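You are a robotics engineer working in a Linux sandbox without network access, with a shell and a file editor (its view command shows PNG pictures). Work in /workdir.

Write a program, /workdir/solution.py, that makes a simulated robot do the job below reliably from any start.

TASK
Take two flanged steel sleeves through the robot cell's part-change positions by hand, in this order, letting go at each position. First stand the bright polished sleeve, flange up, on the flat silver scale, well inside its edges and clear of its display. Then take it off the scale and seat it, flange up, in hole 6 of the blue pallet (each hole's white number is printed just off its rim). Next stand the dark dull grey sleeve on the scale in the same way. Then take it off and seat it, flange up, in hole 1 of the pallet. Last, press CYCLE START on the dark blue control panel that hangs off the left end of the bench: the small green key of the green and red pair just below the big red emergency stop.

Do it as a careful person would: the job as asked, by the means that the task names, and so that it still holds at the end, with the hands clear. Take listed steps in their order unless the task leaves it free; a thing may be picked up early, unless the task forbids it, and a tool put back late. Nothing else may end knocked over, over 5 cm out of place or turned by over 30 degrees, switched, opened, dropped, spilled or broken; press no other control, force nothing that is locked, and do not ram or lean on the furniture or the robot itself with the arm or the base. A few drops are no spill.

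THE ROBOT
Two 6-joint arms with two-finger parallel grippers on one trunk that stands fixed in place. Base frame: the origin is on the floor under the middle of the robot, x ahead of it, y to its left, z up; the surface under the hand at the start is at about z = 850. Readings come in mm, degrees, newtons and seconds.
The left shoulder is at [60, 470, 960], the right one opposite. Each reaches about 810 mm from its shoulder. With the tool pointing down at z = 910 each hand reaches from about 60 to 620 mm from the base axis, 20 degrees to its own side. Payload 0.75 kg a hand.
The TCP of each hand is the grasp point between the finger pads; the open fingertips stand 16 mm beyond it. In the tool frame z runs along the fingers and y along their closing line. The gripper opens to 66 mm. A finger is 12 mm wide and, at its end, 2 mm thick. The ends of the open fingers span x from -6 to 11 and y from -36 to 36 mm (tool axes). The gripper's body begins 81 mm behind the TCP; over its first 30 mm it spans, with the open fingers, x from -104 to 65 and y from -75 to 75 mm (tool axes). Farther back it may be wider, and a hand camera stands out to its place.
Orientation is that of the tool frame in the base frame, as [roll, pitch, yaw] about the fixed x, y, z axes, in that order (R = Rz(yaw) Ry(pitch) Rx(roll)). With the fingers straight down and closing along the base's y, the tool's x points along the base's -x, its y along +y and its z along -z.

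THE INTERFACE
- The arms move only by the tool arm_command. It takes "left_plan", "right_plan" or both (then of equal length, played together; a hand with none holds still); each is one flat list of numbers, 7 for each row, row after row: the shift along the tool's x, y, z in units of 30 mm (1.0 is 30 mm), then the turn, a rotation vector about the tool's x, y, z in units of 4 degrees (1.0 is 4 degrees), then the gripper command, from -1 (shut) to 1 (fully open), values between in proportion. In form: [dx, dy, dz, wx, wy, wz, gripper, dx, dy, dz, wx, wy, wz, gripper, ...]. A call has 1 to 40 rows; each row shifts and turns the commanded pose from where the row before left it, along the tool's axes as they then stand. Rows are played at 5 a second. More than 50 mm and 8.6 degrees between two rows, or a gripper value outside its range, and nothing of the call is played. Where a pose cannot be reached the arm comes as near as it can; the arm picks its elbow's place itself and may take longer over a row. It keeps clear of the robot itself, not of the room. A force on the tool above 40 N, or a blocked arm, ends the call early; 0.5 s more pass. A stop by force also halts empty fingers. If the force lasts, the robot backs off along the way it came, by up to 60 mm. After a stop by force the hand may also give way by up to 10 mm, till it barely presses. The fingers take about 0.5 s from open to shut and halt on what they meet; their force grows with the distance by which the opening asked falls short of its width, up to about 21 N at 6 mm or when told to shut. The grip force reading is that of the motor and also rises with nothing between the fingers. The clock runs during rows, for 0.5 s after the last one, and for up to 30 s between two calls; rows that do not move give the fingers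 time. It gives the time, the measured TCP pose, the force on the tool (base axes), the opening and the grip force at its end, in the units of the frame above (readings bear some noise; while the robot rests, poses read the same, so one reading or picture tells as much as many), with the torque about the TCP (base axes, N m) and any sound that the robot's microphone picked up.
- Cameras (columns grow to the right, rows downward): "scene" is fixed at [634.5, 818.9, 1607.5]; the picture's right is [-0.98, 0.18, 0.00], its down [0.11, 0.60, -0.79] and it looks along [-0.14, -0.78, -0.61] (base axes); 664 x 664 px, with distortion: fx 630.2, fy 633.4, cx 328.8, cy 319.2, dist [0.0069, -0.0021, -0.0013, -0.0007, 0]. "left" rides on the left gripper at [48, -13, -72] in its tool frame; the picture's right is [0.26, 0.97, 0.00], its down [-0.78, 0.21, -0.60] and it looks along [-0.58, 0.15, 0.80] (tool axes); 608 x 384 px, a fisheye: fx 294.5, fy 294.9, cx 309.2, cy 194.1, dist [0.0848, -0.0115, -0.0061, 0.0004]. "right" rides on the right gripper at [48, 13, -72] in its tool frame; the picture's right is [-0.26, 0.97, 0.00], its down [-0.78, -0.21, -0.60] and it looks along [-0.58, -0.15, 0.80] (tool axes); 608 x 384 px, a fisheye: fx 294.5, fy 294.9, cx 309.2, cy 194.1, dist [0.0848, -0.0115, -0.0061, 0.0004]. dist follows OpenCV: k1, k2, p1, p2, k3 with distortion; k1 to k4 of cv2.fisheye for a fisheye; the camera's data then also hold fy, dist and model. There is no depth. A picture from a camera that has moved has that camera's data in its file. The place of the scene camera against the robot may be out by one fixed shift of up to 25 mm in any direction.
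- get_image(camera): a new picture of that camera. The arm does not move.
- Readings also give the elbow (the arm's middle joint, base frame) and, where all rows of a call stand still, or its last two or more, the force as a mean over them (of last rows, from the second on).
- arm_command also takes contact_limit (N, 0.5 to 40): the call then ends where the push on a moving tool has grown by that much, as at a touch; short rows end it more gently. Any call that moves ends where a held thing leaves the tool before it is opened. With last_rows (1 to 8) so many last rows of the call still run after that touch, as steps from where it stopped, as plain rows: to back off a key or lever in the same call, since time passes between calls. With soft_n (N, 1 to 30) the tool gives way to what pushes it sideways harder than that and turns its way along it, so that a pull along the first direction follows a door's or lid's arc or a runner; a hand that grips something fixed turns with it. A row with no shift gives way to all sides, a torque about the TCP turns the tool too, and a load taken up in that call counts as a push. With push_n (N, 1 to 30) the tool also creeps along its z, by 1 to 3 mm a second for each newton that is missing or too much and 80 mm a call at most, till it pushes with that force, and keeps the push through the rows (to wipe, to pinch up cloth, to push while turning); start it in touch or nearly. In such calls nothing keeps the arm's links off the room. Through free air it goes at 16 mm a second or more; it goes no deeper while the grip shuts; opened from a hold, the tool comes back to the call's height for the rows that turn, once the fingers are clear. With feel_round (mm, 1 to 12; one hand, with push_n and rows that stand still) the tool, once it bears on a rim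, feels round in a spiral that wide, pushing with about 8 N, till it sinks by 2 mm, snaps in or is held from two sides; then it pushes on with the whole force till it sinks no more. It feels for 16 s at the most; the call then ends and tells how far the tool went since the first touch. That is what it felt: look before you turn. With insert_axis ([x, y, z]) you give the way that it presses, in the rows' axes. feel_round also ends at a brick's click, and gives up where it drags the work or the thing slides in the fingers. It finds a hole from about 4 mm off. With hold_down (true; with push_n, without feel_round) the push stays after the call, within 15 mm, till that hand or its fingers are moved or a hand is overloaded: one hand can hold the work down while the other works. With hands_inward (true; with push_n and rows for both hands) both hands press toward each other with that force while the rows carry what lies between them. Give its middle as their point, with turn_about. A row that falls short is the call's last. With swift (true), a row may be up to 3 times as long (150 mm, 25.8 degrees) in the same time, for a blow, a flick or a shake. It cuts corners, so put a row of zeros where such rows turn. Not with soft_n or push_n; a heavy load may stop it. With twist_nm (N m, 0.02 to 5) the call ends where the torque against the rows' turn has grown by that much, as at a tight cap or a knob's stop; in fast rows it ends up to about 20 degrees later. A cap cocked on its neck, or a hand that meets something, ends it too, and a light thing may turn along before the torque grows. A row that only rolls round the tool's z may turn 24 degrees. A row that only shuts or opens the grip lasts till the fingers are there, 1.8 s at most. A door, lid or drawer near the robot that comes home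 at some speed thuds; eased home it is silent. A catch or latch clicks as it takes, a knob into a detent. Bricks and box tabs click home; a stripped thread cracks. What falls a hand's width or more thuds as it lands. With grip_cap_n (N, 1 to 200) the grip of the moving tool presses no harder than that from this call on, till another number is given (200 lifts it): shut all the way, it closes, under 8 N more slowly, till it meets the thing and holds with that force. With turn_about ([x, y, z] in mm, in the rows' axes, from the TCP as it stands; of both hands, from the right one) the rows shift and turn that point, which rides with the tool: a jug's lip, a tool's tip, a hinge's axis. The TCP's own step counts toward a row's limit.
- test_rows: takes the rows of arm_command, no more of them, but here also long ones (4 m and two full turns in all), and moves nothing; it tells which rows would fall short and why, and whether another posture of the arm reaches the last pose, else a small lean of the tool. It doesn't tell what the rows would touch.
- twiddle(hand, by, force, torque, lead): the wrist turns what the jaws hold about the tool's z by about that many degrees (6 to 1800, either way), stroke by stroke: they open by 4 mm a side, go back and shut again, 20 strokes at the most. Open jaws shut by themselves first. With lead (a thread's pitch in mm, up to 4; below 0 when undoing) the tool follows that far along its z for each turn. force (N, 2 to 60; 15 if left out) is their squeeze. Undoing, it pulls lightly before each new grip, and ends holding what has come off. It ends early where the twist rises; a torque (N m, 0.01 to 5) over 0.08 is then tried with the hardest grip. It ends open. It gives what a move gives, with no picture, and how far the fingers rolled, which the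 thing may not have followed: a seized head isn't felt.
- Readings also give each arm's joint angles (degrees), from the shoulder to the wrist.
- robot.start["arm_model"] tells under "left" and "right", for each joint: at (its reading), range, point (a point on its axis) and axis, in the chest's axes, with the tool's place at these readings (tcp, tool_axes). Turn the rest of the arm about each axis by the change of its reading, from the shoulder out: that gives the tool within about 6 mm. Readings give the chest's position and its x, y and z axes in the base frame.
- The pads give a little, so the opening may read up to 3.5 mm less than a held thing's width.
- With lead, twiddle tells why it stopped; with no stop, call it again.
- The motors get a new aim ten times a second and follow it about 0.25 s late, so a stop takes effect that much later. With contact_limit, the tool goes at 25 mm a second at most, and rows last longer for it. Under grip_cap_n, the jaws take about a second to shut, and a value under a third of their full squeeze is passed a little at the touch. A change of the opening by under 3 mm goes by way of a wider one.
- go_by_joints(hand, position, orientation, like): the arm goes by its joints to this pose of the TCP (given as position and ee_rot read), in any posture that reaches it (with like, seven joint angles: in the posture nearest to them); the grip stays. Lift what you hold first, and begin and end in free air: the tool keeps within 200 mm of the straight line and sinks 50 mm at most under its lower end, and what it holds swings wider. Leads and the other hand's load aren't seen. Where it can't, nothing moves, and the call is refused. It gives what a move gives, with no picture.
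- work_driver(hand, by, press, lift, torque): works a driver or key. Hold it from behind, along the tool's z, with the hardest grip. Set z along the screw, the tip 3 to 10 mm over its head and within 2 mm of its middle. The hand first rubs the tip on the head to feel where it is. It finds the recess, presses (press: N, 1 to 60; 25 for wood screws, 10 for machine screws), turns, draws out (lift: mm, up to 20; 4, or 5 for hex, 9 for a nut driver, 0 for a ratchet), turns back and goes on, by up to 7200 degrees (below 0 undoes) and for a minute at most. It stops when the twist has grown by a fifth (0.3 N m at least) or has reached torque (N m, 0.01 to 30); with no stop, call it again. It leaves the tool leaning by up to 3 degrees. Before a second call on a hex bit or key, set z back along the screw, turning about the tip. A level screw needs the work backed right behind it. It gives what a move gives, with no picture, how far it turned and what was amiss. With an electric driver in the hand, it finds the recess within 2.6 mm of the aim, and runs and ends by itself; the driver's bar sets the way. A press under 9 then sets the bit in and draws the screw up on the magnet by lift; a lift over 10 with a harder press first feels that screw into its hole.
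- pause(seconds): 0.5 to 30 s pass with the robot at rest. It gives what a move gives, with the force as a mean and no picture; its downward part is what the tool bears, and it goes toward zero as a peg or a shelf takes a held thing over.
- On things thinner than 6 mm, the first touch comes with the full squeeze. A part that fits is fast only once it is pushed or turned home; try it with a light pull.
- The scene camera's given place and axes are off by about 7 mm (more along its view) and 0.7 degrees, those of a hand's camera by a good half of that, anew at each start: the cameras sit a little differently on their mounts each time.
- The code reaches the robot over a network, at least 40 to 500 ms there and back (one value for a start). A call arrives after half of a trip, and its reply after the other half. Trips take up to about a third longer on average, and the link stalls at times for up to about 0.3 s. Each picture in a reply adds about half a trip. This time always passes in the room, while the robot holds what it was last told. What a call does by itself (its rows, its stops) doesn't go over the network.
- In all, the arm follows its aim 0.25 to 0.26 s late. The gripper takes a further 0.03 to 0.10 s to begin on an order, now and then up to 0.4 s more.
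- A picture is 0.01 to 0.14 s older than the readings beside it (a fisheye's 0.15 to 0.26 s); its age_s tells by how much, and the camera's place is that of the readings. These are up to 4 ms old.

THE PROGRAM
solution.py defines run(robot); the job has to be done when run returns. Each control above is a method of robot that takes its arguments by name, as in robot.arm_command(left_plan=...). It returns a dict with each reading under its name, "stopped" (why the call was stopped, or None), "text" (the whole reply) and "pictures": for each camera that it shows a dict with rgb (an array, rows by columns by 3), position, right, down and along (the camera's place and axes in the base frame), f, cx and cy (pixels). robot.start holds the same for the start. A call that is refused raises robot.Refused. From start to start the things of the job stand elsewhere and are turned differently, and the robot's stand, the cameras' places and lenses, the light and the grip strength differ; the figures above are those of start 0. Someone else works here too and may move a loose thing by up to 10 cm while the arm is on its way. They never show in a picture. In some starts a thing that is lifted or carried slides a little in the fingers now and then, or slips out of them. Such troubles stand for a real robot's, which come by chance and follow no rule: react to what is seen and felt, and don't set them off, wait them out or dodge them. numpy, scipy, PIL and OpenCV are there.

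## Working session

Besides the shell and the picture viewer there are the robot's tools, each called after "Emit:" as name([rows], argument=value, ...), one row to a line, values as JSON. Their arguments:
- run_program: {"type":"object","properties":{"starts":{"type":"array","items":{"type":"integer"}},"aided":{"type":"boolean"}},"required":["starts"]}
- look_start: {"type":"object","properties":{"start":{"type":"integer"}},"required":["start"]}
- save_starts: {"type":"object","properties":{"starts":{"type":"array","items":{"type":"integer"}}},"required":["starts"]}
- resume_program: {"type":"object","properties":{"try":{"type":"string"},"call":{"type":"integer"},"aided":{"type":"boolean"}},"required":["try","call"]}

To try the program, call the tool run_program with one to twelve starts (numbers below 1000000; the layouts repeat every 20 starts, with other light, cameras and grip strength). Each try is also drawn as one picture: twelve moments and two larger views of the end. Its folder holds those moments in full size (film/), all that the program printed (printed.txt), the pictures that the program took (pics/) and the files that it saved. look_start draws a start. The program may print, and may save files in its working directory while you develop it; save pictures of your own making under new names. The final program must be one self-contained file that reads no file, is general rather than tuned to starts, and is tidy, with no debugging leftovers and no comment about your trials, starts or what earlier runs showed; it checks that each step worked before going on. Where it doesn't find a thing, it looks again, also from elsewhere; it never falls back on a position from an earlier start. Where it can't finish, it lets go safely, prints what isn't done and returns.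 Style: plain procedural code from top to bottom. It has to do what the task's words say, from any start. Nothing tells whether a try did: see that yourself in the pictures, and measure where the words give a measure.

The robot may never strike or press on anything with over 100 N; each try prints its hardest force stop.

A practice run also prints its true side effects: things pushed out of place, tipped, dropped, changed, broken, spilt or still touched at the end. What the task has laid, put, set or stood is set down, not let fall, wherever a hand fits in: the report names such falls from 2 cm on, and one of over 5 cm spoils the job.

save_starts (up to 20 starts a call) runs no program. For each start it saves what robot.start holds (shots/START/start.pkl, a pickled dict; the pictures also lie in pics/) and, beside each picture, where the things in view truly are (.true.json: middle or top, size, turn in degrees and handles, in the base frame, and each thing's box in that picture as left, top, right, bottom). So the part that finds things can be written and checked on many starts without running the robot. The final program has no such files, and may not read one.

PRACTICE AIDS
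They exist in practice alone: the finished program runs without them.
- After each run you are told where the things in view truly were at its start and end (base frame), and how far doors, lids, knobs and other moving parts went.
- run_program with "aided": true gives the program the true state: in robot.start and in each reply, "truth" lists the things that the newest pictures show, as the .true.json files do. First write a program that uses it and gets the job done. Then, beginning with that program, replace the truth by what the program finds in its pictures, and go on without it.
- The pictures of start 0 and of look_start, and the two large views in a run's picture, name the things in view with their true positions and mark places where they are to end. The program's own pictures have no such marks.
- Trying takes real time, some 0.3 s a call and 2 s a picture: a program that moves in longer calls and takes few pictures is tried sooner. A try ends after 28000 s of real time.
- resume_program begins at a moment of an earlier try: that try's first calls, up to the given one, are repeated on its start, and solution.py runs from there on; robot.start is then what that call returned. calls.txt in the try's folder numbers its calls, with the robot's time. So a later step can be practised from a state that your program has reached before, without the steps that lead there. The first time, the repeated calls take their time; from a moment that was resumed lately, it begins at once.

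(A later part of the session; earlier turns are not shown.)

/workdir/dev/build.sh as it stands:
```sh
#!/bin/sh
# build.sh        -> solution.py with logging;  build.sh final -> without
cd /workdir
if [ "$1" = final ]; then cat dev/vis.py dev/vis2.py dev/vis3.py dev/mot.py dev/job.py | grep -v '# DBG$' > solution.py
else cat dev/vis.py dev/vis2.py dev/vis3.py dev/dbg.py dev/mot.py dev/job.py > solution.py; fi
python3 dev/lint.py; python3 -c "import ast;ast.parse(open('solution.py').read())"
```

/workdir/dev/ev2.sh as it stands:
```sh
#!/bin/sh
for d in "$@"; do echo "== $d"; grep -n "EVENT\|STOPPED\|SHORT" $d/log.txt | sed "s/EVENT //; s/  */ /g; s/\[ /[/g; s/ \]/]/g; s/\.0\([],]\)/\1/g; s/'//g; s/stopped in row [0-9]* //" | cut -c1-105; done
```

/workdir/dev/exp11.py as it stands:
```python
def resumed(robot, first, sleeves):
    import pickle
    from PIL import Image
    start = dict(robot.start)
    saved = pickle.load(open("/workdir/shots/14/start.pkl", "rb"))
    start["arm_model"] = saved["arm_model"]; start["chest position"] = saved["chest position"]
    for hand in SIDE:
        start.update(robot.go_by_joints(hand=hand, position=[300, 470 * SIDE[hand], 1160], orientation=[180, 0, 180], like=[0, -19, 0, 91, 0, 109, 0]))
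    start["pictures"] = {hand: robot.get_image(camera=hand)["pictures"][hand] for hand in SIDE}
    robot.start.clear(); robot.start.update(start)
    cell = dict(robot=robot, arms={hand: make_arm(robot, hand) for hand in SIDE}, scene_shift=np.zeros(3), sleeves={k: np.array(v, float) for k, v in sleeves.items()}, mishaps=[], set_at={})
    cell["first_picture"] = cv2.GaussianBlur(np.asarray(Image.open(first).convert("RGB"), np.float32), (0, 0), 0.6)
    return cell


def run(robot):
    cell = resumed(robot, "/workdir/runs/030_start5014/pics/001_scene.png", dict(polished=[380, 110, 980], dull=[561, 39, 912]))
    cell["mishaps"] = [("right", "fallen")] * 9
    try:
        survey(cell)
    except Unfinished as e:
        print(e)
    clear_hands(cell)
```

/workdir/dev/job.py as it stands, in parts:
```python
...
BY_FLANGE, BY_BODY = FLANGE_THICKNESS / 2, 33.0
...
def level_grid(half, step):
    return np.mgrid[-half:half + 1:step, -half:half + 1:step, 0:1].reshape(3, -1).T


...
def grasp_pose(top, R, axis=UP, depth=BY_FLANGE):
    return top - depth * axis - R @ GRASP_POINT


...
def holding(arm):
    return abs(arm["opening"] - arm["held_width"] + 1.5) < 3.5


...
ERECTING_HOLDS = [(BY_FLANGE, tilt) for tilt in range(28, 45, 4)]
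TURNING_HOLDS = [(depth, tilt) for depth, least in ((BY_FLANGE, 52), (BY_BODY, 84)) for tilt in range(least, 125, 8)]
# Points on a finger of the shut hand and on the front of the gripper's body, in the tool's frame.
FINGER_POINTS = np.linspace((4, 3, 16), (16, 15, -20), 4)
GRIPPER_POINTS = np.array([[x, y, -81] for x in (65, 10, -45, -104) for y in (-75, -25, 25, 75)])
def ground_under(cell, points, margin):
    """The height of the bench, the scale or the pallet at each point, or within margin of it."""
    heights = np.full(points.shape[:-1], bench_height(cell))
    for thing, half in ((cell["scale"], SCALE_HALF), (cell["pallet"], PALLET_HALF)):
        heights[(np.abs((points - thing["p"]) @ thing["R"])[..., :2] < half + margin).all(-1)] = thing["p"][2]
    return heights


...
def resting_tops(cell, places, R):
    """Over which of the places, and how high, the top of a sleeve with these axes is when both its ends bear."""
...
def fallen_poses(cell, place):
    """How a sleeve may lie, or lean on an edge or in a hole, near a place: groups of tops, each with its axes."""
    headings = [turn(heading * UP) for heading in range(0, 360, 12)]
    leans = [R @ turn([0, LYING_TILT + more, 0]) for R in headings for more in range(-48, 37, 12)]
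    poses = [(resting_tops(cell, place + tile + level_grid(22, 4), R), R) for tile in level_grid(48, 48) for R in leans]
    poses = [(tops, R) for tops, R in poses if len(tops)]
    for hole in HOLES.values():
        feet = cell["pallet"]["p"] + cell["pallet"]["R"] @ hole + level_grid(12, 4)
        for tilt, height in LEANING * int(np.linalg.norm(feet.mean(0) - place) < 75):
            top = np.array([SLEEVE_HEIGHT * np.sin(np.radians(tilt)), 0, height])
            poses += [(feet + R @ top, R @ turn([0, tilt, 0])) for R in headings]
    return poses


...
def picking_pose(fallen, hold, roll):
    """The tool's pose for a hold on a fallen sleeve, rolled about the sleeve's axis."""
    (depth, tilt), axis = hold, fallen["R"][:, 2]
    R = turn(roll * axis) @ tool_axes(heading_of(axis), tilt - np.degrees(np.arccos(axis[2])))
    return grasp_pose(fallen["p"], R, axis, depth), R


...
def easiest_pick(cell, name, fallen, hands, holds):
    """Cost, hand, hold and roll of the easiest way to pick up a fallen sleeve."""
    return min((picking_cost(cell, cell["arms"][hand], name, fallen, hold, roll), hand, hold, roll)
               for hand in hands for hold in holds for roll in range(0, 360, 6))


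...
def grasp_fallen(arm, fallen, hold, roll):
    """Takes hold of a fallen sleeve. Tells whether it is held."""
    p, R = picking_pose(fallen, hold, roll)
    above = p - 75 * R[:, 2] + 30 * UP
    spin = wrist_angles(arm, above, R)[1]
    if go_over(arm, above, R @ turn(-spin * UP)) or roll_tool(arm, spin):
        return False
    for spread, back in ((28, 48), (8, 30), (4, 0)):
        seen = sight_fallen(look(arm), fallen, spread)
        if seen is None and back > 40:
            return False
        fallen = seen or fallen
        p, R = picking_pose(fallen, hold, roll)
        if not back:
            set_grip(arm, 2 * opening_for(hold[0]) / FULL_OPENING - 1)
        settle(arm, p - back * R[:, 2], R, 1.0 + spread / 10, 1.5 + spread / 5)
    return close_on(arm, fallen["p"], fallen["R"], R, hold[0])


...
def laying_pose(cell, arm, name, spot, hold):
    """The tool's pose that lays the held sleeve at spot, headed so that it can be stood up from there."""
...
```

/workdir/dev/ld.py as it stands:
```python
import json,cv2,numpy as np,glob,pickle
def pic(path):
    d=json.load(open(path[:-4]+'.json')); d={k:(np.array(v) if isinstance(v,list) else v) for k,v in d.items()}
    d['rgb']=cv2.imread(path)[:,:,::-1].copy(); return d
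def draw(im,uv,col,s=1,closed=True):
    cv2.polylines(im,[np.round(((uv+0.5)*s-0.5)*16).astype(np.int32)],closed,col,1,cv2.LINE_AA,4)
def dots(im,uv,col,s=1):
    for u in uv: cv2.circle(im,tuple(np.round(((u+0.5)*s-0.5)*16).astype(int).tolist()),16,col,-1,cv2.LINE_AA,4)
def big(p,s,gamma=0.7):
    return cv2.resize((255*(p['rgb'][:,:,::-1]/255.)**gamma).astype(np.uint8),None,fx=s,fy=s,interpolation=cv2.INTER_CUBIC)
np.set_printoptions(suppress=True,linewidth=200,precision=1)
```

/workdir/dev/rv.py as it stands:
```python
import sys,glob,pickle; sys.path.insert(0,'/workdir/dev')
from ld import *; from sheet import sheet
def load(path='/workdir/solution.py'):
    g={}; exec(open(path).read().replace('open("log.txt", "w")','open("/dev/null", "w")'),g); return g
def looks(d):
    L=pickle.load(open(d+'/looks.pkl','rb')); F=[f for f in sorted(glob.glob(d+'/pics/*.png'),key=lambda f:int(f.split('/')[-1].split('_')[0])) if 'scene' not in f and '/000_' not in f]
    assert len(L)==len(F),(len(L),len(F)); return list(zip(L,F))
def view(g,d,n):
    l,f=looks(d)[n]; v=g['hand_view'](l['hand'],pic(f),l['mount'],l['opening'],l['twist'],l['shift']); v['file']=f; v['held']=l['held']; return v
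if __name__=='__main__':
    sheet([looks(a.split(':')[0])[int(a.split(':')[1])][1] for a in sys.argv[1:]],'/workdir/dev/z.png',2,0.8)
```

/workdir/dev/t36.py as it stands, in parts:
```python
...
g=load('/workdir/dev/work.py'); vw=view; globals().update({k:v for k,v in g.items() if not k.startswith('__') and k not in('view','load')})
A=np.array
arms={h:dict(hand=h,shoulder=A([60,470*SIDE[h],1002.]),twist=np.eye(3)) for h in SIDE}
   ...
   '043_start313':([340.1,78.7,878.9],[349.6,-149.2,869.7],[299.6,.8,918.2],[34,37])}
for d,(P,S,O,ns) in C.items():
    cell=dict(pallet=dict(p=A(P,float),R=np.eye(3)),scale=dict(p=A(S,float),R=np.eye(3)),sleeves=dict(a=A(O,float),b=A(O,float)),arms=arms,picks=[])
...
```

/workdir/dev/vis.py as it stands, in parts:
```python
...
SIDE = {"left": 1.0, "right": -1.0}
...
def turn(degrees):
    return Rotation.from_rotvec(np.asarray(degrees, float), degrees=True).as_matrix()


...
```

Emit:
run_program(starts=[380,381,382,383,386,389], aided=true)

```text
start 380: the program ran to its end; ended at 1756 s after 777 calls; force stops 0; side effects: none; picture: runs/046_start380/film.png
truly, at the start (base frame, mm): polished sleeve middle [483.0, 124.0, 881.0], turned -126.0 degrees; bench scale pan top [379.0, -190.0, 868.0], turned -90.0 degrees; pallet nest 6 top [311.0, -38.0, 858.0], turned -90.0 degrees; dull sleeve middle [627.0, 99.0, 881.0], turned -159.0 degrees; pallet nest 1 top [391.0, 118.0, 858.0], turned -90.0 degrees; cycle start key middle [830.0, 374.0, 1118.0], slid to -0.0 (shut 0.0, open 2.0); bench scale tare button middle [275.0, -245.0, 869.0], slid to -0.0 (shut 0.0, open 2.0); path clear button middle [590.0, -488.0, 916.0], slid to -0.0 (shut 0.0, open 4.0); path selector middle [605.0, -435.0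, 919.0], turned to 40.0 degrees (shut 0.0, open 120.0); fixture key middle [537.0, -240.0, 941.0], turned -90.0 degrees; fixture key ring middle [521.0, -240.0, 930.0], turned to 0.0 degrees (shut 0.0, open 360.0); touch pad five middle [585.0, -340.0, 911.0], slid to -0.0 (shut 0.0, open 5.0); fixture key switch middle [551.0, -240.0, 941.0], turned to -0.0 degrees (shut 0.0, open 90.0); plain spare fixture key middle [521.0, -240.0, 909.0], turned to 0.0 degrees (shut 0.0, open 80.0); parts pallet middle [351.0, 40.0, 865.0], turned -90.0 degrees; bench scale middle [361.0, -190.0, 859.0], turned -90.0 degrees
truly, at the end (base frame, mm): polished sleeve middle [537.0, 165.0, 881.0], turned 19.0 degrees; bench scale pan top [379.0, -190.0, 868.0], turned -90.0 degrees; pallet nest 6 top [311.0, -38.0, 858.0], turned -90.0 degrees; dull sleeve middle [627.0, 99.0, 881.0], turned -159.0 degrees; pallet nest 1 top [391.0, 118.0, 858.0], turned -90.0 degrees; cycle start key middle [830.0, 374.0, 1118.0], slid to -0.0 (shut 0.0, open 2.0); bench scale tare button middle [275.0, -245.0, 869.0], slid to -0.0 (shut 0.0, open 2.0); path clear button middle [590.0, -488.0, 916.0], slid to -0.0 (shut 0.0, open 4.0); path selector middle [605.0, -435.0, 919.0], turned to 40.0 degrees (shut 0.0, open 120.0); fixture key middle [537.0, -240.0, 941.0], turned -90.0 degrees; touch pad five middle [585.0, -340.0, 911.0], slid to -0.0 (shut 0.0, open 5.0); plain spare fixture key middle [521.0, -240.0, 909.0], turned to 0.0 degrees (shut 0.0, open 80.0); bench scale middle [361.0, -190.0, 859.0], turned -90.0 degrees
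truly, parts that move: cycle start key slides from 0 (shut) to 2 (open) mm: -0 at the start, -0 to -0 on the way, -0 at the end; bench scale tare button slides from 0 (shut) to 2 (open) mm: -0 at the start, -0 to -0 on the way, -0 at the end; path clear button slides from 0 (shut) to 4 (open) mm: -0 at the start, -0 to -0 on the way, -0 at the end; path selector turns from 0 (shut) to 120 (open) degrees: 40 at the start, 40 to 40 on the way, 40 at the end; fixture key ring turns from 0 (shut) to 360 (open) degrees: 0 at the start, 0 to 0 on the way, 0 at the end; touch pad five slides from 0 (shut) to 5 (open) mm: -0 at the start, -0 to -0 on the way, -0 at the end; fixture key switch turns from 0 (shut) to 90 (open) degrees: -0 at the start, -0 to -0 on the way, -0 at the end; plain spare fixture key turns from 0 (shut) to 80 (open) degrees: 0 at the start, 0 to 0 on the way, 0 at the end
Stopped, because a sleeve was found neither standing nor lying where a hand can pick it up. Not done: stand the polished sleeve on the scale; seat the polished sleeve in hole 6; stand the dull sleeve on the scale; seat the dull sleeve in hole 1; check both seats; press CYCLE START.

start 381: the program ran to its end; ended at 619 s after 345 calls; force stops 0; side effects: none; picture: runs/046_start381/film.png
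truly, at the start (base frame, mm): polished sleeve middle [450.0, 53.0, 881.0], turned 16.0 degrees; bench scale pan top [368.0, -176.0, 868.0], turned -90.0 degrees; pallet nest 6 top [300.0, -24.0, 858.0], turned -90.0 degrees; dull sleeve middle [626.0, 37.0, 881.0], turned -142.0 degrees; pallet nest 1 top [380.0, 132.0, 858.0], turned -90.0 degrees; cycle start key middle [780.0, 424.0, 1118.0], slid to -0.0 (shut 0.0, open 2.0); path clear button middle [540.0, -438.0, 916.0], slid to -0.0 (shut 0.0, open 4.0); path selector middle [555.0, -385.0, 919.0], turned to 40.0 degrees (shut 0.0, open 120.0); bench scale tare button middle [264.0, -231.0, 869.0], slid to -0.0 (shut 0.0, open 2.0); touch pad five middle [535.0, -290.0, 911.0], slid to -0.0 (shut 0.0, open 5.0); fixture key middle [487.0, -190.0, 941.0], turned -90.0 degrees; parts pallet middle [340.0, 54.0, 865.0], turned -90.0 degrees; fixture key switch middle [501.0, -190.0, 941.0], turned to -0.0 degrees (shut 0.0, open 90.0); plain spare fixture key middle [471.0, -190.0, 909.0], turned to 0.0 degrees (shut 0.0, open 80.0); bench scale middle [350.0, -176.0, 859.0], turned -90.0 degrees; touch pad six middle [655.0, -310.0, 991.0], slid to -0.0 (shut 0.0, open 5.0)
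truly, at the end (base frame, mm): polished sleeve middle [340.0, 90.0, 911.0], turned 50.0 degrees; bench scale pan top [368.0, -176.0, 868.0], turned -90.0 degrees; pallet nest 6 top [300.0, -24.0, 858.0], turned -90.0 degrees; dull sleeve middle [626.0, 37.0, 881.0], turned -142.0 degrees; pallet nest 1 top [380.0, 132.0, 858.0], turned -90.0 degrees; cycle start key middle [780.0, 424.0, 1118.0], slid to -0.0 (shut 0.0, open 2.0); path clear button middle [540.0, -438.0, 916.0], slid to -0.0 (shut 0.0, open 4.0); path selector middle [555.0, -385.0, 919.0], turned to 40.0 degrees (shut 0.0, open 120.0); bench scale tare button middle [264.0, -231.0, 869.0], slid to -0.0 (shut 0.0, open 2.0); touch pad five middle [535.0, -290.0, 911.0], slid to -0.0 (shut 0.0, open 5.0); fixture key middle [487.0, -190.0, 941.0], turned -90.0 degrees; fixture key ring middle [471.0, -190.0, 930.0], turned to 0.0 degrees (shut 0.0, open 360.0); fixture key switch middle [501.0, -190.0, 941.0], turned to -0.0 degrees (shut 0.0, open 90.0); plain spare fixture key middle [471.0, -190.0, 909.0], turned to 0.0 degrees (shut 0.0, open 80.0); bench scale middle [350.0, -176.0, 859.0], turned -90.0 degrees; touch pad six middle [655.0, -310.0, 991.0], slid to -0.0 (shut 0.0, open 5.0)
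truly, parts that move: cycle start key slides from 0 (shut) to 2 (open) mm: -0 at the start, -0 to -0 on the way, -0 at the end; path clear button slides from 0 (shut) to 4 (open) mm: -0 at the start, -0 to -0 on the way, -0 at the end; path selector turns from 0 (shut) to 120 (open) degrees: 40 at the start, 40 to 40 on the way, 40 at the end; bench scale tare button slides from 0 (shut) to 2 (open) mm: -0 at the start, -0 to -0 on the way, -0 at the end; touch pad five slides from 0 (shut) to 5 (open) mm: -0 at the start, -0 to -0 on the way, -0 at the end; fixture key switch turns from 0 (shut) to 90 (open) degrees: -0 at the start, -0 to -0 on the way, -0 at the end; plain spare fixture key turns from 0 (shut) to 80 (open) degrees: 0 at the start, 0 to 0 on the way, 0 at the end; touch pad six slides from 0 (shut) to 5 (open) mm: -0 at the start, -0 to -0 on the way, -0 at the end
Stopped, because the experiment is over. Not done: stand the polished sleeve on the scale; seat the polished sleeve in hole 6; stand the dull sleeve on the scale; seat the dull sleeve in hole 1; check both seats; press CYCLE START.

start 382: the program ran to its end; ended at 1108 s after 483 calls; force stops 0; side effects: none; picture: runs/046_start382/film.png
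truly, at the start (base frame, mm): polished sleeve middle [491.0, 56.0, 881.0], turned -9.0 degrees; bench scale pan top [370.0, -240.0, 868.0], turned -90.0 degrees; pallet nest 6 top [302.0, -88.0, 858.0], turned -90.0 degrees; dull sleeve middle [615.0, -20.0, 881.0], turned -117.0 degrees; pallet nest 1 top [382.0, 68.0, 858.0], turned -90.0 degrees; cycle start key middle [830.0, 324.0, 1118.0], slid to -0.0 (shut 0.0, open 2.0); bench scale tare button middle [266.0, -295.0, 869.0], slid to -0.0 (shut 0.0, open 2.0); fixture key middle [537.0, -290.0, 941.0], turned -90.0 degrees; plain spare fixture key middle [521.0, -290.0, 909.0], turned to 0.0 degrees (shut 0.0, open 80.0); bench scale middle [352.0, -240.0, 859.0], turned -90.0 degrees; path clear button middle [590.0, -538.0, 916.0], slid to -0.0 (shut 0.0, open 4.0); touch pad five middle [585.0, -390.0, 911.0], slid to -0.0 (shut 0.0, open 5.0); path selector middle [605.0, -485.0, 919.0], turned to 40.0 degrees (shut 0.0, open 120.0); touch pad three middle [635.0, -290.0, 961.0], slid to -0.0 (shut 0.0, open 5.0); touch pad six middle [705.0, -410.0, 991.0], slid to -0.0 (shut 0.0, open 5.0)
truly, at the end (base frame, mm): polished sleeve middle [373.0, -239.0, 899.0], turned 117.0 degrees; bench scale pan top [370.0, -240.0, 868.0], turned -90.0 degrees; pallet nest 6 top [302.0, -88.0, 858.0], turned -90.0 degrees; dull sleeve middle [615.0, -20.0, 881.0], turned -117.0 degrees; pallet nest 1 top [382.0, 68.0, 858.0], turned -90.0 degrees; cycle start key middle [830.0, 324.0, 1118.0], slid to -0.0 (shut 0.0, open 2.0); bench scale tare button middle [266.0, -295.0, 869.0], slid to -0.0 (shut 0.0, open 2.0); fixture key middle [537.0, -290.0, 941.0], turned -90.0 degrees; fixture key ring middle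 [521.0, -290.0, 930.0], turned to 0.0 degrees (shut 0.0, open 360.0); plain spare fixture key middle [521.0, -290.0, 909.0], turned to 0.0 degrees (shut 0.0, open 80.0); bench scale middle [352.0, -240.0, 859.0], turned -90.0 degrees; path clear button middle [590.0, -538.0, 916.0], slid to -0.0 (shut 0.0, open 4.0); touch pad five middle [585.0, -390.0, 911.0], slid to -0.0 (shut 0.0, open 5.0); path selector middle [605.0, -485.0, 919.0], turned to 40.0 degrees (shut 0.0, open 120.0); touch pad three middle [635.0, -290.0, 961.0], slid to -0.0 (shut 0.0, open 5.0); touch pad six middle [705.0, -410.0, 991.0], slid to -0.0 (shut 0.0, open 5.0)
truly, parts that move: cycle start key slides from 0 (shut) to 2 (open) mm: -0 at the start, -0 to -0 on the way, -0 at the end; bench scale tare button slides from 0 (shut) to 2 (open) mm: -0 at the start, -0 to -0 on the way, -0 at the end; plain spare fixture key turns from 0 (shut) to 80 (open) degrees: 0 at the start, 0 to 0 on the way, 0 at the end; path clear button slides from 0 (shut) to 4 (open) mm: -0 at the start, -0 to -0 on the way, -0 at the end; touch pad five slides from 0 (shut) to 5 (open) mm: -0 at the start, -0 to -0 on the way, -0 at the end; path selector turns from 0 (shut) to 120 (open) degrees: 40 at the start, 40 to 40 on the way, 40 at the end; touch pad three slides from 0 (shut) to 5 (open) mm: -0 at the start, -0 to -0 on the way, -0 at the end; touch pad six slides from 0 (shut) to 5 (open) mm: -0 at the start, -0 to -0 on the way, -0 at the end
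Stopped, because the experiment is over. Not done: stand the polished sleeve on the scale; seat the polished sleeve in hole 6; stand the dull sleeve on the scale; seat the dull sleeve in hole 1; check both seats; press CYCLE START.

start 383: the program ran to its end; ended at 880 s after 418 calls; force stops 0; side effects: none; picture: runs/046_start383/film.png
truly, at the start (base frame, mm): polished sleeve middle [454.0, 151.0, 881.0], turned -50.0 degrees; bench scale pan top [362.0, -190.0, 868.0], turned -90.0 degrees; pallet nest 6 top [294.0, -38.0, 858.0], turned -90.0 degrees; dull sleeve middle [596.0, 80.0, 881.0], turned -9.0 degrees; pallet nest 1 top [374.0, 118.0, 858.0], turned -90.0 degrees; cycle start key middle [830.0, 374.0, 1118.0], slid to -0.0 (shut 0.0, open 2.0); bench scale tare button middle [258.0, -245.0, 869.0], slid to -0.0 (shut 0.0, open 2.0); path clear button middle [590.0, -488.0, 916.0], slid to -0.0 (shut 0.0, open 4.0); path selector middle [605.0, -435.0, 919.0], turned to 40.0 degrees (shut 0.0, open 120.0); fixture key middle [537.0, -240.0, 941.0], turned -90.0 degrees; touch pad five middle [585.0, -340.0, 911.0], slid to -0.0 (shut 0.0, open 5.0); plain spare fixture key middle [521.0, -240.0, 909.0], turned to 0.0 degrees (shut 0.0, open 80.0); bench scale middle [344.0, -190.0, 859.0], turned -90.0 degrees
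truly, at the end (base frame, mm): polished sleeve middle [362.0, -191.0, 899.0], turned -91.0 degrees; bench scale pan top [362.0, -190.0, 868.0], turned -90.0 degrees; pallet nest 6 top [294.0, -38.0, 858.0], turned -90.0 degrees; dull sleeve middle [596.0, 80.0, 881.0], turned -9.0 degrees; pallet nest 1 top [374.0, 118.0, 858.0], turned -90.0 degrees; cycle start key middle [830.0, 374.0, 1118.0], slid to -0.0 (shut 0.0, open 2.0); bench scale tare button middle [258.0, -245.0, 869.0], slid to -0.0 (shut 0.0, open 2.0); path clear button middle [590.0, -488.0, 916.0], slid to -0.0 (shut 0.0, open 4.0); path selector middle [605.0, -435.0, 919.0], turned to 40.0 degrees (shut 0.0, open 120.0); fixture key middle [537.0, -240.0, 941.0], turned -90.0 degrees; fixture key ring middle [521.0, -240.0, 930.0], turned to 0.0 degrees (shut 0.0, open 360.0); touch pad five middle [585.0, -340.0, 911.0], slid to -0.0 (shut 0.0, open 5.0); plain spare fixture key middle [521.0, -240.0, 909.0], turned to 0.0 degrees (shut 0.0, open 80.0); bench scale middle [344.0, -190.0, 859.0], turned -90.0 degrees; touch pad three middle [635.0, -240.0, 961.0], slid to -0.0 (shut 0.0, open 5.0); touch pad six middle [705.0, -360.0, 991.0], slid to -0.0 (shut 0.0, open 5.0)
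truly, parts that move: cycle start key slides from 0 (shut) to 2 (open) mm: -0 at the start, -0 to -0 on the way, -0 at the end; bench scale tare button slides from 0 (shut) to 2 (open) mm: -0 at the start, -0 to -0 on the way, -0 at the end; path clear button slides from 0 (shut) to 4 (open) mm: -0 at the start, -0 to -0 on the way, -0 at the end; path selector turns from 0 (shut) to 120 (open) degrees: 40 at the start, 40 to 40 on the way, 40 at the end; touch pad five slides from 0 (shut) to 5 (open) mm: -0 at the start, -0 to -0 on the way, -0 at the end; plain spare fixture key turns from 0 (shut) to 80 (open) degrees: 0 at the start, 0 to 0 on the way, 0 at the end; touch pad one slides from 0 (shut) to 5 (open) mm: -0 at the start, -0 to -0 on the way, -0 at the end; touch pad three slides from 0 (shut) to 5 (open) mm: -0 at the start, -0 to -0 on the way, -0 at the end
Stopped, because the experiment is over. Not done: stand the polished sleeve on the scale; seat the polished sleeve in hole 6; stand the dull sleeve on the scale; seat the dull sleeve in hole 1; check both seats; press CYCLE START.

start 386: the program ran to its end; ended at 812 s after 414 calls; force stops 0; side effects: none; picture: runs/046_start386/film.png
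truly, at the start (base frame, mm): polished sleeve middle [504.0, 175.0, 881.0], turned -140.0 degrees; bench scale pan top [418.0, -133.0, 868.0], turned -90.0 degrees; pallet nest 6 top [350.0, 19.0, 858.0], turned -90.0 degrees; dull sleeve middle [640.0, 67.0, 881.0], turned -180.0 degrees; pallet nest 1 top [430.0, 175.0, 858.0], turned -90.0 degrees; cycle start key middle [830.0, 374.0, 1118.0], slid to -0.0 (shut 0.0, open 2.0); path clear button middle [590.0, -488.0, 916.0], slid to -0.0 (shut 0.0, open 4.0); path selector middle [605.0, -435.0, 919.0], turned to 40.0 degrees (shut 0.0, open 120.0); fixture key middle [537.0, -240.0, 941.0], turned -90.0 degrees; fixture key ring middle [521.0, -240.0, 930.0], turned to 0.0 degrees (shut 0.0, open 360.0); touch pad five middle [585.0, -340.0, 911.0], slid to -0.0 (shut 0.0, open 5.0); parts pallet middle [390.0, 97.0, 865.0], turned -90.0 degrees; fixture key switch middle [551.0, -240.0, 941.0], turned to -0.0 degrees (shut 0.0, open 90.0); bench scale tare button middle [314.0, -188.0, 869.0], slid to -0.0 (shut 0.0, open 2.0); plain spare fixture key middle [521.0, -240.0, 909.0], turned to 0.0 degrees (shut 0.0, open 80.0)
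truly, at the end (base frame, mm): polished sleeve middle [390.0, 133.0, 911.0], turned -159.0 degrees; bench scale pan top [418.0, -133.0, 868.0], turned -90.0 degrees; pallet nest 6 top [350.0, 19.0, 858.0], turned -90.0 degrees; dull sleeve middle [640.0, 67.0, 881.0], turned -180.0 degrees; pallet nest 1 top [430.0, 175.0, 858.0], turned -90.0 degrees; cycle start key middle [830.0, 374.0, 1118.0], slid to -0.0 (shut 0.0, open 2.0); path clear button middle [590.0, -488.0, 916.0], slid to -0.0 (shut 0.0, open 4.0); path selector middle [605.0, -435.0, 919.0], turned to 40.0 degrees (shut 0.0, open 120.0); fixture key middle [537.0, -240.0, 941.0], turned -90.0 degrees; touch pad five middle [585.0, -340.0, 911.0], slid to -0.0 (shut 0.0, open 5.0); fixture key switch middle [551.0, -240.0, 941.0], turned to -0.0 degrees (shut 0.0, open 90.0); plain spare fixture key middle [521.0, -240.0, 909.0], turned to 0.0 degrees (shut 0.0, open 80.0); bench scale tare button middle [314.0, -188.0, 869.0], slid to -0.0 (shut 0.0, open 2.0); touch pad six middle [705.0, -360.0, 991.0], slid to -0.0 (shut 0.0, open 5.0); touch pad three middle [635.0, -240.0, 961.0], slid to -0.0 (shut 0.0, open 5.0)
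truly, parts that move: cycle start key slides from 0 (shut) to 2 (open) mm: -0 at the start, -0 to -0 on the way, -0 at the end; path clear button slides from 0 (shut) to 4 (open) mm: -0 at the start, -0 to -0 on the way, -0 at the end; path selector turns from 0 (shut) to 120 (open) degrees: 40 at the start, 40 to 40 on the way, 40 at the end; fixture key ring turns from 0 (shut) to 360 (open) degrees: 0 at the start, 0 to 0 on the way, 0 at the end; touch pad five slides from 0 (shut) to 5 (open) mm: -0 at the start, -0 to -0 on the way, -0 at the end; fixture key switch turns from 0 (shut) to 90 (open) degrees: -0 at the start, -0 to -0 on the way, -0 at the end; bench scale tare button slides from 0 (shut) to 2 (open) mm: -0 at the start, -0 to -0 on the way, -0 at the end; plain spare fixture key turns from 0 (shut) to 80 (open) degrees: 0 at the start, 0 to 0 on the way, 0 at the end
Stopped, because the experiment is over. Not done: stand the polished sleeve on the scale; seat the polished sleeve in hole 6; stand the dull sleeve on the scale; seat the dull sleeve in hole 1; check both seats; press CYCLE START.

start 389: the program ran to its end; ended at 842 s after 427 calls; force stops 0; side effects: none; picture: runs/046_start389/film.png
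truly, at the start (base frame, mm): polished sleeve middle [380.0, 174.0, 889.0], turned -90.0 degrees; bench scale pan top [368.0, -134.0, 868.0], turned -90.0 degrees; pallet nest 6 top [300.0, 18.0, 858.0], turned -90.0 degrees; dull sleeve middle [489.0, 110.0, 881.0], turned 146.0 degrees; pallet nest 1 top [380.0, 174.0, 858.0], turned -90.0 degrees; cycle start key middle [780.0, 374.0, 1118.0], slid to -0.0 (shut 0.0, open 2.0); path clear button middle [540.0, -488.0, 916.0], slid to -0.0 (shut 0.0, open 4.0); path selector middle [555.0, -435.0, 919.0], turned to 40.0 degrees (shut 0.0, open 120.0); fixture key middle [487.0, -240.0, 941.0], turned -90.0 degrees; touch pad five middle [535.0, -340.0, 911.0], slid to -0.0 (shut 0.0, open 5.0); fixture key ring middle [471.0, -240.0, 930.0], turned to 0.0 degrees (shut 0.0, open 360.0); fixture key switch middle [501.0, -240.0, 941.0], turned to -0.0 degrees (shut 0.0, open 90.0); plain spare fixture key middle [471.0, -240.0, 909.0], turned to 0.0 degrees (shut 0.0, open 80.0); parts pallet middle [340.0, 96.0, 865.0], turned -90.0 degrees; bench scale tare button middle [264.0, -189.0, 869.0], slid to -0.0 (shut 0.0, open 2.0); touch pad six middle [655.0, -360.0, 991.0], slid to -0.0 (shut 0.0, open 5.0)
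truly, at the end (base frame, mm): polished sleeve middle [341.0, 136.0, 911.0], turned -66.0 degrees; bench scale pan top [368.0, -134.0, 868.0], turned -90.0 degrees; pallet nest 6 top [300.0, 19.0, 858.0], turned -90.0 degrees; dull sleeve middle [489.0, 110.0, 881.0], turned 146.0 degrees; pallet nest 1 top [380.0, 175.0, 858.0], turned -90.0 degrees; path clear button middle [540.0, -488.0, 916.0], slid to -0.0 (shut 0.0, open 4.0); path selector middle [555.0, -435.0, 919.0], turned to 40.0 degrees (shut 0.0, open 120.0); fixture key middle [487.0, -240.0, 941.0], turned -90.0 degrees; touch pad five middle [535.0, -340.0, 911.0], slid to -0.0 (shut 0.0, open 5.0); fixture key switch middle [501.0, -240.0, 941.0], turned to -0.0 degrees (shut 0.0, open 90.0); plain spare fixture key middle [471.0, -240.0, 909.0], turned to 0.0 degrees (shut 0.0, open 80.0); bench scale tare button middle [264.0, -189.0, 869.0], slid to -0.0 (shut 0.0, open 2.0); touch pad six middle [655.0, -360.0, 991.0], slid to -0.0 (shut 0.0, open 5.0); touch pad three middle [585.0, -240.0, 961.0], slid to -0.0 (shut 0.0, open 5.0)
truly, parts that move: cycle start key slides from 0 (shut) to 2 (open) mm: -0 at the start, -0 to -0 on the way, -0 at the end; path clear button slides from 0 (shut) to 4 (open) mm: -0 at the start, -0 to -0 on the way, -0 at the end; path selector turns from 0 (shut) to 120 (open) degrees: 40 at the start, 40 to 40 on the way, 40 at the end; touch pad five slides from 0 (shut) to 5 (open) mm: -0 at the start, -0 to -0 on the way, -0 at the end; fixture key ring turns from 0 (shut) to 360 (open) degrees: 0 at the start, 0 to 0 on the way, 0 at the end; fixture key switch turns from 0 (shut) to 90 (open) degrees: -0 at the start, -0 to -0 on the way, -0 at the end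; plain spare fixture key turns from 0 (shut) to 80 (open) degrees: 0 at the start, 0 to 0 on the way, 0 at the end; bench scale tare button slides from 0 (shut) to 2 (open) mm: -0 at the start, -0 to -0 on the way, -0 at the end
Stopped, because the experiment is over. Not done: stand the polished sleeve on the scale; seat the polished sleeve in hole 6; stand the dull sleeve on the scale; seat the dull sleeve in hole 1; check both seats; press CYCLE START.
```

```bash
cd /workdir && cp dev/v9/solution.py solution.py && sh dev/ev2.sh runs/046_start38*
```

```text
== runs/046_start380
40:drop polished left [99.1 53.4 102.2]
42:truth before survey [(p, [537, 165, 881], 180), (d, [627, 99, 881], 0)]
== runs/046_start381
77:drop polished right [13.8 -126.5 105.5]
79:truth before survey [(p, [318, -96, 888], 68), (d, [626, 37, 881], 0)]
116:fallen [left, (33, 116), 0] 107.52 [316.8 -127.8 896.5] -88.80 68.24
139:laying 104.78 30
142:held by side [357.9 104.7 987.1] [-16.9 73.1 26.1] sh 0.58 n 165 match 1.267
154: true [(p, [335, 89, 903], 76), (d, [626, 37, 881], 0)] tool tilt 40.39 open 32.40
155:placed True
181:fallen [left, (6, 36), 354] 8.24 [359.4 103.3 909.2] 31.02 77.06
218: true [(p, [340, 90, 911], 0), (d, [626, 37, 881], 0)] tool tilt 37.49 open 55.50
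219:placed True
236:truth after survey [(p, [340, 90, 911], 0), (d, [626, 37, 881], 0)]
== runs/046_start382
74:drop polished right [19.3 -129.9 88.2]
76:truth before survey [(p, [383, -164, 889], 70), (d, [615, -20, 881], 0)]
105:fallen [right, (33, 108), 0] 96.42 [396.9 -187.1 902.3] -64.32 69.53
126:laying 97.35 90
129:held by side [373.8 -215.4 958.3] [-53.1 64.3 80.5] sh 0.49 n 172 match 1.106
142: true [(p, [373, -246, 892], 76), (d, [615, -20, 881], 0)] tool tilt 32.98 open 31.30
143:placed True
186:fallen [right, (6, 76), 354] 56.12 [395.9 -215.2 901.5] 80.44 76.16
207:laying 59.45 90
210:held by side [373.3 -213.8 960.9] [-54.2 60.1 79.7] sh 0.59 n 123 match 0.879
221: true [(p, [373, -249, 892], 76), (d, [615, -20, 881], 0)] tool tilt 0.49 open 55.80
222:placed True
268:fallen [right, (6, 36), 0] 4.33 [369.7 -213.9 897.] 92.69 73.56
303: true [(p, [374, -239, 899], 0), (d, [615, -20, 881], 0)] tool tilt 37.30 open 56.30
304:placed True
321:truth after survey [(p, [373, -239, 899], 0), (d, [615, -20, 881], 0)]
== runs/046_start383
63:truth before survey [(p, [329, 57, 911], 0), (d, [596, 80, 881], 0)]
100:drop polished right [13.3 -133.2 104.2]
102:truth before survey [(p, [384, -86, 897], 60), (d, [596, 80, 881], 0)]
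149:fallen [right, (33, 100), 6] 97.77 [405.8 -65.2 906.] 54.59 59.88
171:laying 100.52 90
174:held by side [362.6 -171.5 966.1] [-54.4 60.6 81.1] sh 0.48 n 172 match 1.065
186: true [(p, [362, -196, 892], 76), (d, [596, 80, 881], 0)] tool tilt 24.77 open 31.10
187:placed True
224:fallen [right, (6, 40), 0] 8.30 [345.8 -169. 892.2] 98.01 77.50
258: true [(p, [362, -191, 899], 0), (d, [596, 80, 881], 0)] tool tilt 38.38 open 55.60
259:placed True
276:truth after survey [(p, [362, -191, 899], 0), (d, [596, 80, 881], 0)]
== runs/046_start386
26:truth before survey [(p, [552, 145, 881], 0), (d, [640, 67, 881], 0)]
64:STOPPED (left hand): the held thing left the tool; the commanded pose is now the [491.3 108.5 976.7] [
67:drop polished left [100.7 11.4 98.5]
69:truth before survey [(p, [537, 92, 874], 76), (d, [640, 67, 881], 0)]
107:fallen [left, (33, 108), 0] 85.72 [562.7 70.4 878.7] -48.34 74.31
131:laying 101.95 225
134:held by side [375.8 118.3 982.1] [86.6 35.6 -104.7] sh 0.49 n 165 match 1.168
147: true [(p, [394, 140, 904], 76), (d, [640, 67, 881], 0)] tool tilt 32.56 open 30.70
148:placed True
174:fallen [left, (6, 36), 0] 7.03 [380.5 116.9 908.2] -132.36 75.84
191:STOPPED (left hand): the held thing left the tool; the commanded pose is now the [382.1 121.8 942.2] 
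193: true [(p, [396, 132, 903], 76), (d, [640, 67, 881], 0)] tool tilt 40.36 open 0.00
194:placed False
236:fallen [left, (6, 36), 12] 39.59 [381.5 110.2 908.2] -127.61 75.38
273: true [(p, [390, 133, 911], 1), (d, [640, 67, 881], 0)] tool tilt 37.46 open 57.00
274:placed True
291:truth after survey [(p, [390, 133, 911], 0), (d, [640, 67, 881], 0)]
== runs/046_start389
74:drop polished right [17.6 -134.5 92.5]
76:truth before survey [(p, [343, -56, 888], 69), (d, [489, 110, 881], 0)]
159:fallen [left, (33, 116), 0] 109.05 [338.9 -76.5 898.9] -95.82 69.02
182:laying 103.37 225
185:held by side [317.8 123.1 983.3] [85.7 31.2 -103.9] sh 0.44 n 154 match 1.147
198: true [(p, [342, 136, 904], 76), (d, [489, 110, 881], 0)] tool tilt 40.58 open 32.50
199:placed True
238:fallen [left, (6, 36), 0] 6.45 [325.3 118.9 913.6] -132.25 75.45
263:held by side [331.8 145.3 1005.7] [-8.4 -24.7 -47.1] sh 0.49 n 233 match 0.798
277: true [(p, [340, 135, 911], 0), (d, [489, 110, 881], 0)] tool tilt 10.33 open 56.90
278:placed True
296:truth after survey [(p, [341, 136, 911], 0), (d, [489, 110, 881], 0)]
```

```bash
cd /workdir && grep -n "BODY_RADIUS," dev/vis.py | head -2; python3 - <<'E'
s=open('dev/job.py').read()
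def rep(a,b,n=1):
    global s
    assert s.count(a)==n,(a,s.count(a))
    s=s.replace(a,b)
rep('''abs(arm["opening"] - arm["held_width"] + 1.5) < 3.5''','''-6 < arm["opening"] - arm["held_width"] < 2''')
open('dev/job.py','w').write(s)
import shutil,os
os.makedirs('dev/v10',exist_ok=True)
for f in ('vis','vis2','vis3','mot','job'): shutil.copy(f'dev/{f}.py','dev/v10/')
rep('''for tilt in range(least, 125, 8)]
''','''for tilt in range(least, 125, 8)]
TURNING_HOLDS += [(BY_BODY + 5, 132)]
''')
rep('''    """How a sleeve may lie, or lean on an edge or in a hole, near a place: groups of tops, each with its axes."""
''','''    """How a sleeve may lie, lean on an edge, stand upside down or lean in a hole near a place.

    The poses come as groups of tops, each with its axes."""
''')
rep('''    poses = [(resting_tops(cell, place + tile + level_grid(22, 4), R), R) for tile in level_grid(48, 48) for R in leans]
    poses = [(tops, R) for tops, R in poses if len(tops)]
''','''    tiles = [place + middle + level_grid(22, 4) for middle in level_grid(48, 48)]
    poses = [(resting_tops(cell, tile, R), R) for tile in tiles for R in leans]
    poses = [(tops, R) for tops, R in poses if len(tops)]
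    poses += [(np.c_[tile[:, :2], ground_under(cell, tile, 0)], turn([0, 180, 0])) for tile in tiles]
''')
rep('''        fallen = seen or fallen
        p, R = picking_pose(fallen, hold, roll)
''','''        if seen is not None:
            fallen, R = seen, turn(np.degrees(np.cross(fallen["R"][:, 2], seen["R"][:, 2]))) @ R
            p = grasp_pose(fallen["p"], R, fallen["R"][:, 2], hold[0])
''')
open('dev/job.py','w').write(s)
E
cat dev/vis.py dev/vis2.py dev/vis3.py dev/dbg.py dev/mot.py dev/job.py > dev/work.py
sed -n 40,75p runs/046_start380/log.txt | cut -c1-120; grep -n "get_image" runs/046_start380/calls.txt | sed -n 1,14p | tr '\n' ' '
```

```text
217:BODY_RADIUS, SLEEVE_HEIGHT = 17.5, 62.0
EVENT drop polished left [ 99.1  53.4 102.2]
NOW polished False [451.1  92.7 987. ] bench
EVENT truth before survey [('p', [537.0, 165.0, 881.0], 180), ('d', [627.0, 99.0, 881.0], 0)]
pallet scene [350.7  40.5 879.9] [-1.   0.   0.9] sh 1.00 n 276
  [look 7 right]
pallet right [350.6  40.9 880.6] [-0.1  0.1  0.8] sh 0.93 n 264
  [look 8 right]
scale [ 359.  -188.3  868.1] [0.6 0.1 0.9] sh 0.92 n 193 match 0.753 display 0.076
twist right [ 0.2  0.1 -0.8] shift [-0.1 -0.7 -0.9]
  [look 9 left]
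pallet left [349.7  39.9 880.3] [-0.1  0.3  0.9] sh 1.00 n 259
twist left [-1.  -0.3  3.8] shift [-4.9 -3.6  0.6]
   flange [626.3 107.2 915. ] [-0.5 -0.9  0.2] sh 0.93 n 237 rings 0.843 shine -0.088
  [look 10 left]
   flange [626.7 100.1 910.7] [ 1.1 -0.3  0.3] sh 0.80 n 236 rings 0.788 shine -0.468
  [look 11 left]
  [look 12 left]
   flange [626.8  99.4 909.7] [ 0.1  0.2 -0.2] sh 0.80 n 234 rings 0.770 shine -0.431
  [look 13 left]
   flange [626.  103.  913.4] [ 0.7 -0.4  0. ] sh 0.86 n 236 rings 0.619 shine -0.479
  [look 14 left]
  [look 15 left]
  [look 16 right]
shines -0.56
  [look 17 left]
   sleeve [519.5 164.1 867.3] [ 104.5    3.5 -144.6] sh 0.50 n 293 match 0.801
  [look 18 left]
   sleeve [479.7 193.7 885.4] [-65.1  64.   73.4] sh 0.39 n 183 match 0.724
  [look 19 left]
   sleeve [524.3 199.2 873.3] [-70.7  68.7  68.7] sh 0.61 n 280 match 0.616
  [look 20 left]
   sleeve [536.6 210.5 876.1] [-52.6  64.6  64.1] sh 0.34 n 279 match 0.591
  [look 21 left]
   sleeve [426.7 117.5 910.9] [-1.2 51.3 -4.3] sh 0.60 n 255 match 0.671
  [look 22 left]
   sleeve [433.6 -36.1 911.9] [ 1.7 58.4  1.4] sh 0.61 n 280 match 0.794
1:1 0.3 s get_image 4:4 7.6 s get_image 8:8 14.3 s get_image 14:14 25.8 s get_image 17:17 33.2 s get_image 20:20 37.2 s get_image 22:22 40.1 s get_image 25:25 46.0 s get_image 48:48 80.3 s get_image 52:52 88.1 s get_image 55:55 95.7 s get_image 59:59 102.5 s get_image 65:65 115.2 s get_image 68:68 123.0 s get_image 
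```

```bash
cd /workdir && python3 - <<'E'
s=open('dev/t36.py').read()
i,j=s.index("C={"),s.index("for d,(P")
s=s[:i]+"C={'046_start380':([350.6,40.9,880.6],[359,-188.3,868.1],[626.7,100.1,910.7],[17,18,19,20,21,22,23])}\n"+s[j:]+'''
for hand,spot in (('left',A([350,80,942.])),('right',A([377,-188,930.]))):
    print(hand,laying_pose(cell,arms[hand],'b',spot,TURNING_HOLDS[-1]),g['LOG'][-1])
for p in ([537,165,850],[480,60,850],[500,-20,850],[580,150,850],[390,80,880],[380,-140,868],[400,-200,868],[320,-130,868]):
    print(p,easiest_pick(cell,'b',dict(p=A(p,float),R=turn([0,179,0])),SIDE,ERECTING_HOLDS+TURNING_HOLDS))
'''
open('dev/t38.py','w').write(s)
E
python3 dev/t38.py; python3 dev/rv.py runs/046_start380:17 runs/046_start380:19; sed -n 42,50p runs/046_start380/calls.txt
```

```text
380 17 63737 [515.9 164.9 873.4] [ 105.5    3.1 -145.7] sh 0.44 n 295 match 0.741 head -178 tilt 72 mid [545.3 165.8 863.7] 2.3 4.9 
380 18 55010 [536.3 163.9 845.2] [   0.3 -179.9    1.1] sh 0.67 n 299 match 1.485 head -98 tilt 179 mid [536.4 164.3 876.2] 2.3 4.6 (np.float64(107.1026836784215), 'left', (38.0, 132), 174)
380 19 42907 [537.6 163.4 843.4] [ -8.9 179.4  -0.1] sh 0.58 n 295 match 1.386 head -8 tilt 180 mid [537.4 163.4 874.4] 2.3 3.9 (np.float64(109.52127961876955), 'left', (38.0, 132), 264)
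380 20 46050 [537.7 163.1 841.6] [   1.4 -179.5   -1.3] sh 0.66 n 297 match 1.460 head 118 tilt 179 mid [538.  162.6 872.6] 2.3 4.2 (np.float64(107.70775950283397), 'left', (38.0, 132), 0)
380 21 77088 [426.6 117.6 911. ] [-1.3 51.3 -4.3] sh 0.60 n 255 match 0.671 head -1 tilt 51 mid [402.4 118.  891.6] 2.4 5.6 
380 22 70910 [434.2 -36.4 910.9] [ 1.4 58.5  1.2] sh 0.63 n 280 match 0.817 head -1 tilt 58 mid [407.8 -36.1 894.7] 2.4 5.4 
380 23 63848 [437.4 214.7 882.2] [-74.8  73.1  66.7] sh 0.54 n 186 match 0.670 head 91 tilt 96 mid [437.9 183.9 885.6] 2.4 5.3 
left (array([339.7,  74.1, 905.4]), array([[-0.5, -0.5,  0.7],
       [-0.3,  0.9,  0.4],
       [-0.8,  0. , -0.6]])) EVENT laying 115.87 30
right (array([ 377. , -199.9,  893.4]), array([[-0. , -1. ,  0. ],
       [-0.6,  0. ,  0.8],
       [-0.8,  0. , -0.6]])) EVENT laying 122.04 90
[537, 165, 850] (np.float64(102.80068114732191), 'left', (38.0, 132), 270)
[480, 60, 850] (np.float64(103.37512579071138), 'left', (38.0, 132), 276)
[500, -20, 850] (np.float64(182.54853037673564), 'left', (38.0, 132), 276)
[580, 150, 850] (np.float64(104.33671144199789), 'left', (38.0, 132), 252)
[390, 80, 880] (np.float64(94.60238999564467), 'left', (33.0, 124), 306)
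[380, -140, 868] (np.float64(101.82662636583751), 'right', (38.0, 132), 186)
[400, -200, 868] (np.float64(101.21493988694093), 'right', (33.0, 124), 102)
[320, -130, 868] (np.float64(100.04282781226108), 'right', (38.0, 132), 216)
42 71.0 s arm_command
43 72.6 s arm_command
44 73.8 s arm_command
45 75.1 s arm_command
46 77.7 s arm_command
47 80.0 s arm_command
48 80.3 s get_image
49 82.0 s arm_command
50 86.7 s arm_command
```

View /workdir/dev/z.png

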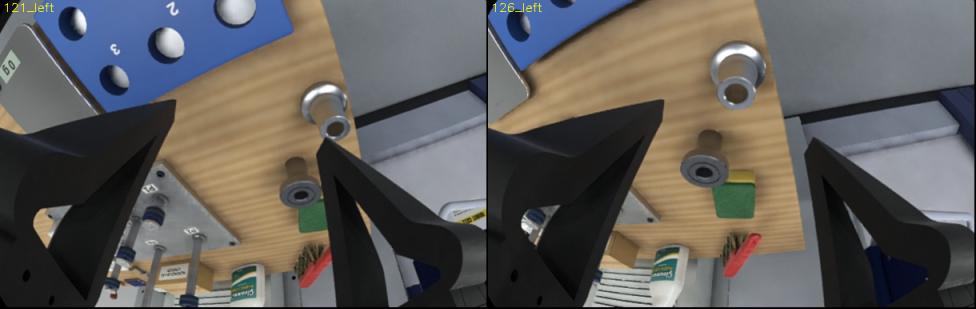

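```bash
cd /workdir && sed -e 's#shots/14/#shots/0/#; s#runs/030_start5014#runs/046_start380#; s#polished=\[380, 110, 980\], dull=\[561, 39, 912\]#polished=[451, 93, 987], dull=[627, 99, 912]#; /cell\["mishaps"\] = /d' dev/exp11.py > dev/exp16.py && sh dev/build.sh && cat dev/exp16.py >> solution.py && tail -8 solution.py
```

```text
def run(robot):
    cell = resumed(robot, "/workdir/runs/046_start380/pics/001_scene.png", dict(polished=[451, 93, 987], dull=[627, 99, 912]))
    try:
        survey(cell)
    except Unfinished as e:
        print(e)
    clear_hands(cell)
```

Emit:
resume_program(try="046_start380", call=47, aided=true)

```text
start 380: the program ran to its end; ended at 533 s after 233 calls; force stops 0; side effects: none; picture: runs/047_start380/film.png
truly, at the start (base frame, mm): polished sleeve middle [483.0, 124.0, 881.0], turned -126.0 degrees; bench scale pan top [379.0, -190.0, 868.0], turned -90.0 degrees; pallet nest 6 top [311.0, -38.0, 858.0], turned -90.0 degrees; dull sleeve middle [627.0, 99.0, 881.0], turned -159.0 degrees; pallet nest 1 top [391.0, 118.0, 858.0], turned -90.0 degrees; cycle start key middle [830.0, 374.0, 1118.0], slid to -0.0 (shut 0.0, open 2.0); bench scale tare button middle [275.0, -245.0, 869.0], slid to -0.0 (shut 0.0, open 2.0); path clear button middle [590.0, -488.0, 916.0], slid to -0.0 (shut 0.0, open 4.0); path selector middle [605.0, -435.0, 919.0], turned to 40.0 degrees (shut 0.0, open 120.0); fixture key middle [537.0, -240.0, 941.0], turned -90.0 degrees; fixture key ring middle [521.0, -240.0, 930.0], turned to 0.0 degrees (shut 0.0, open 360.0); touch pad five middle [585.0, -340.0, 911.0], slid to -0.0 (shut 0.0, open 5.0); fixture key switch middle [551.0, -240.0, 941.0], turned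 to -0.0 degrees (shut 0.0, open 90.0); plain spare fixture key middle [521.0, -240.0, 909.0], turned to 0.0 degrees (shut 0.0, open 80.0); parts pallet middle [351.0, 40.0, 865.0], turned -90.0 degrees; bench scale middle [361.0, -190.0, 859.0], turned -90.0 degrees
truly, at the end (base frame, mm): polished sleeve middle [353.0, 77.0, 911.0], turned -169.0 degrees; bench scale pan top [379.0, -190.0, 868.0], turned -90.0 degrees; pallet nest 6 top [311.0, -38.0, 858.0], turned -90.0 degrees; dull sleeve middle [627.0, 99.0, 881.0], turned -159.0 degrees; pallet nest 1 top [391.0, 118.0, 858.0], turned -90.0 degrees; cycle start key middle [830.0, 374.0, 1118.0], slid to -0.0 (shut 0.0, open 2.0); bench scale tare button middle [275.0, -245.0, 869.0], slid to -0.0 (shut 0.0, open 2.0); path clear button middle [590.0, -488.0, 916.0], slid to -0.0 (shut 0.0, open 4.0); path selector middle [605.0, -435.0, 919.0], turned to 40.0 degrees (shut 0.0, open 120.0); fixture key middle [537.0, -240.0, 941.0], turned -90.0 degrees; fixture key ring middle [521.0, -240.0, 930.0], turned to 0.0 degrees (shut 0.0, open 360.0); touch pad five middle [585.0, -340.0, 911.0], slid to -0.0 (shut 0.0, open 5.0); fixture key switch middle [551.0, -240.0, 941.0], turned to -0.0 degrees (shut 0.0, open 90.0); plain spare fixture key middle [521.0, -240.0, 909.0], turned to 0.0 degrees (shut 0.0, open 80.0); bench scale middle [361.0, -190.0, 859.0], turned -90.0 degrees
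truly, parts that move: cycle start key slides from 0 (shut) to 2 (open) mm: -0 at the start, -0 to -0 on the way, -0 at the end; bench scale tare button slides from 0 (shut) to 2 (open) mm: -0 at the start, -0 to -0 on the way, -0 at the end; path clear button slides from 0 (shut) to 4 (open) mm: -0 at the start, -0 to -0 on the way, -0 at the end; path selector turns from 0 (shut) to 120 (open) degrees: 40 at the start, 40 to 40 on the way, 40 at the end; fixture key ring turns from 0 (shut) to 360 (open) degrees: 0 at the start, 0 to 0 on the way, 0 at the end; touch pad five slides from 0 (shut) to 5 (open) mm: -0 at the start, -0 to -0 on the way, -0 at the end; fixture key switch turns from 0 (shut) to 90 (open) degrees: -0 at the start, -0 to -0 on the way, -0 at the end; plain spare fixture key turns from 0 (shut) to 80 (open) degrees: 0 at the start, 0 to 0 on the way, 0 at the end
```

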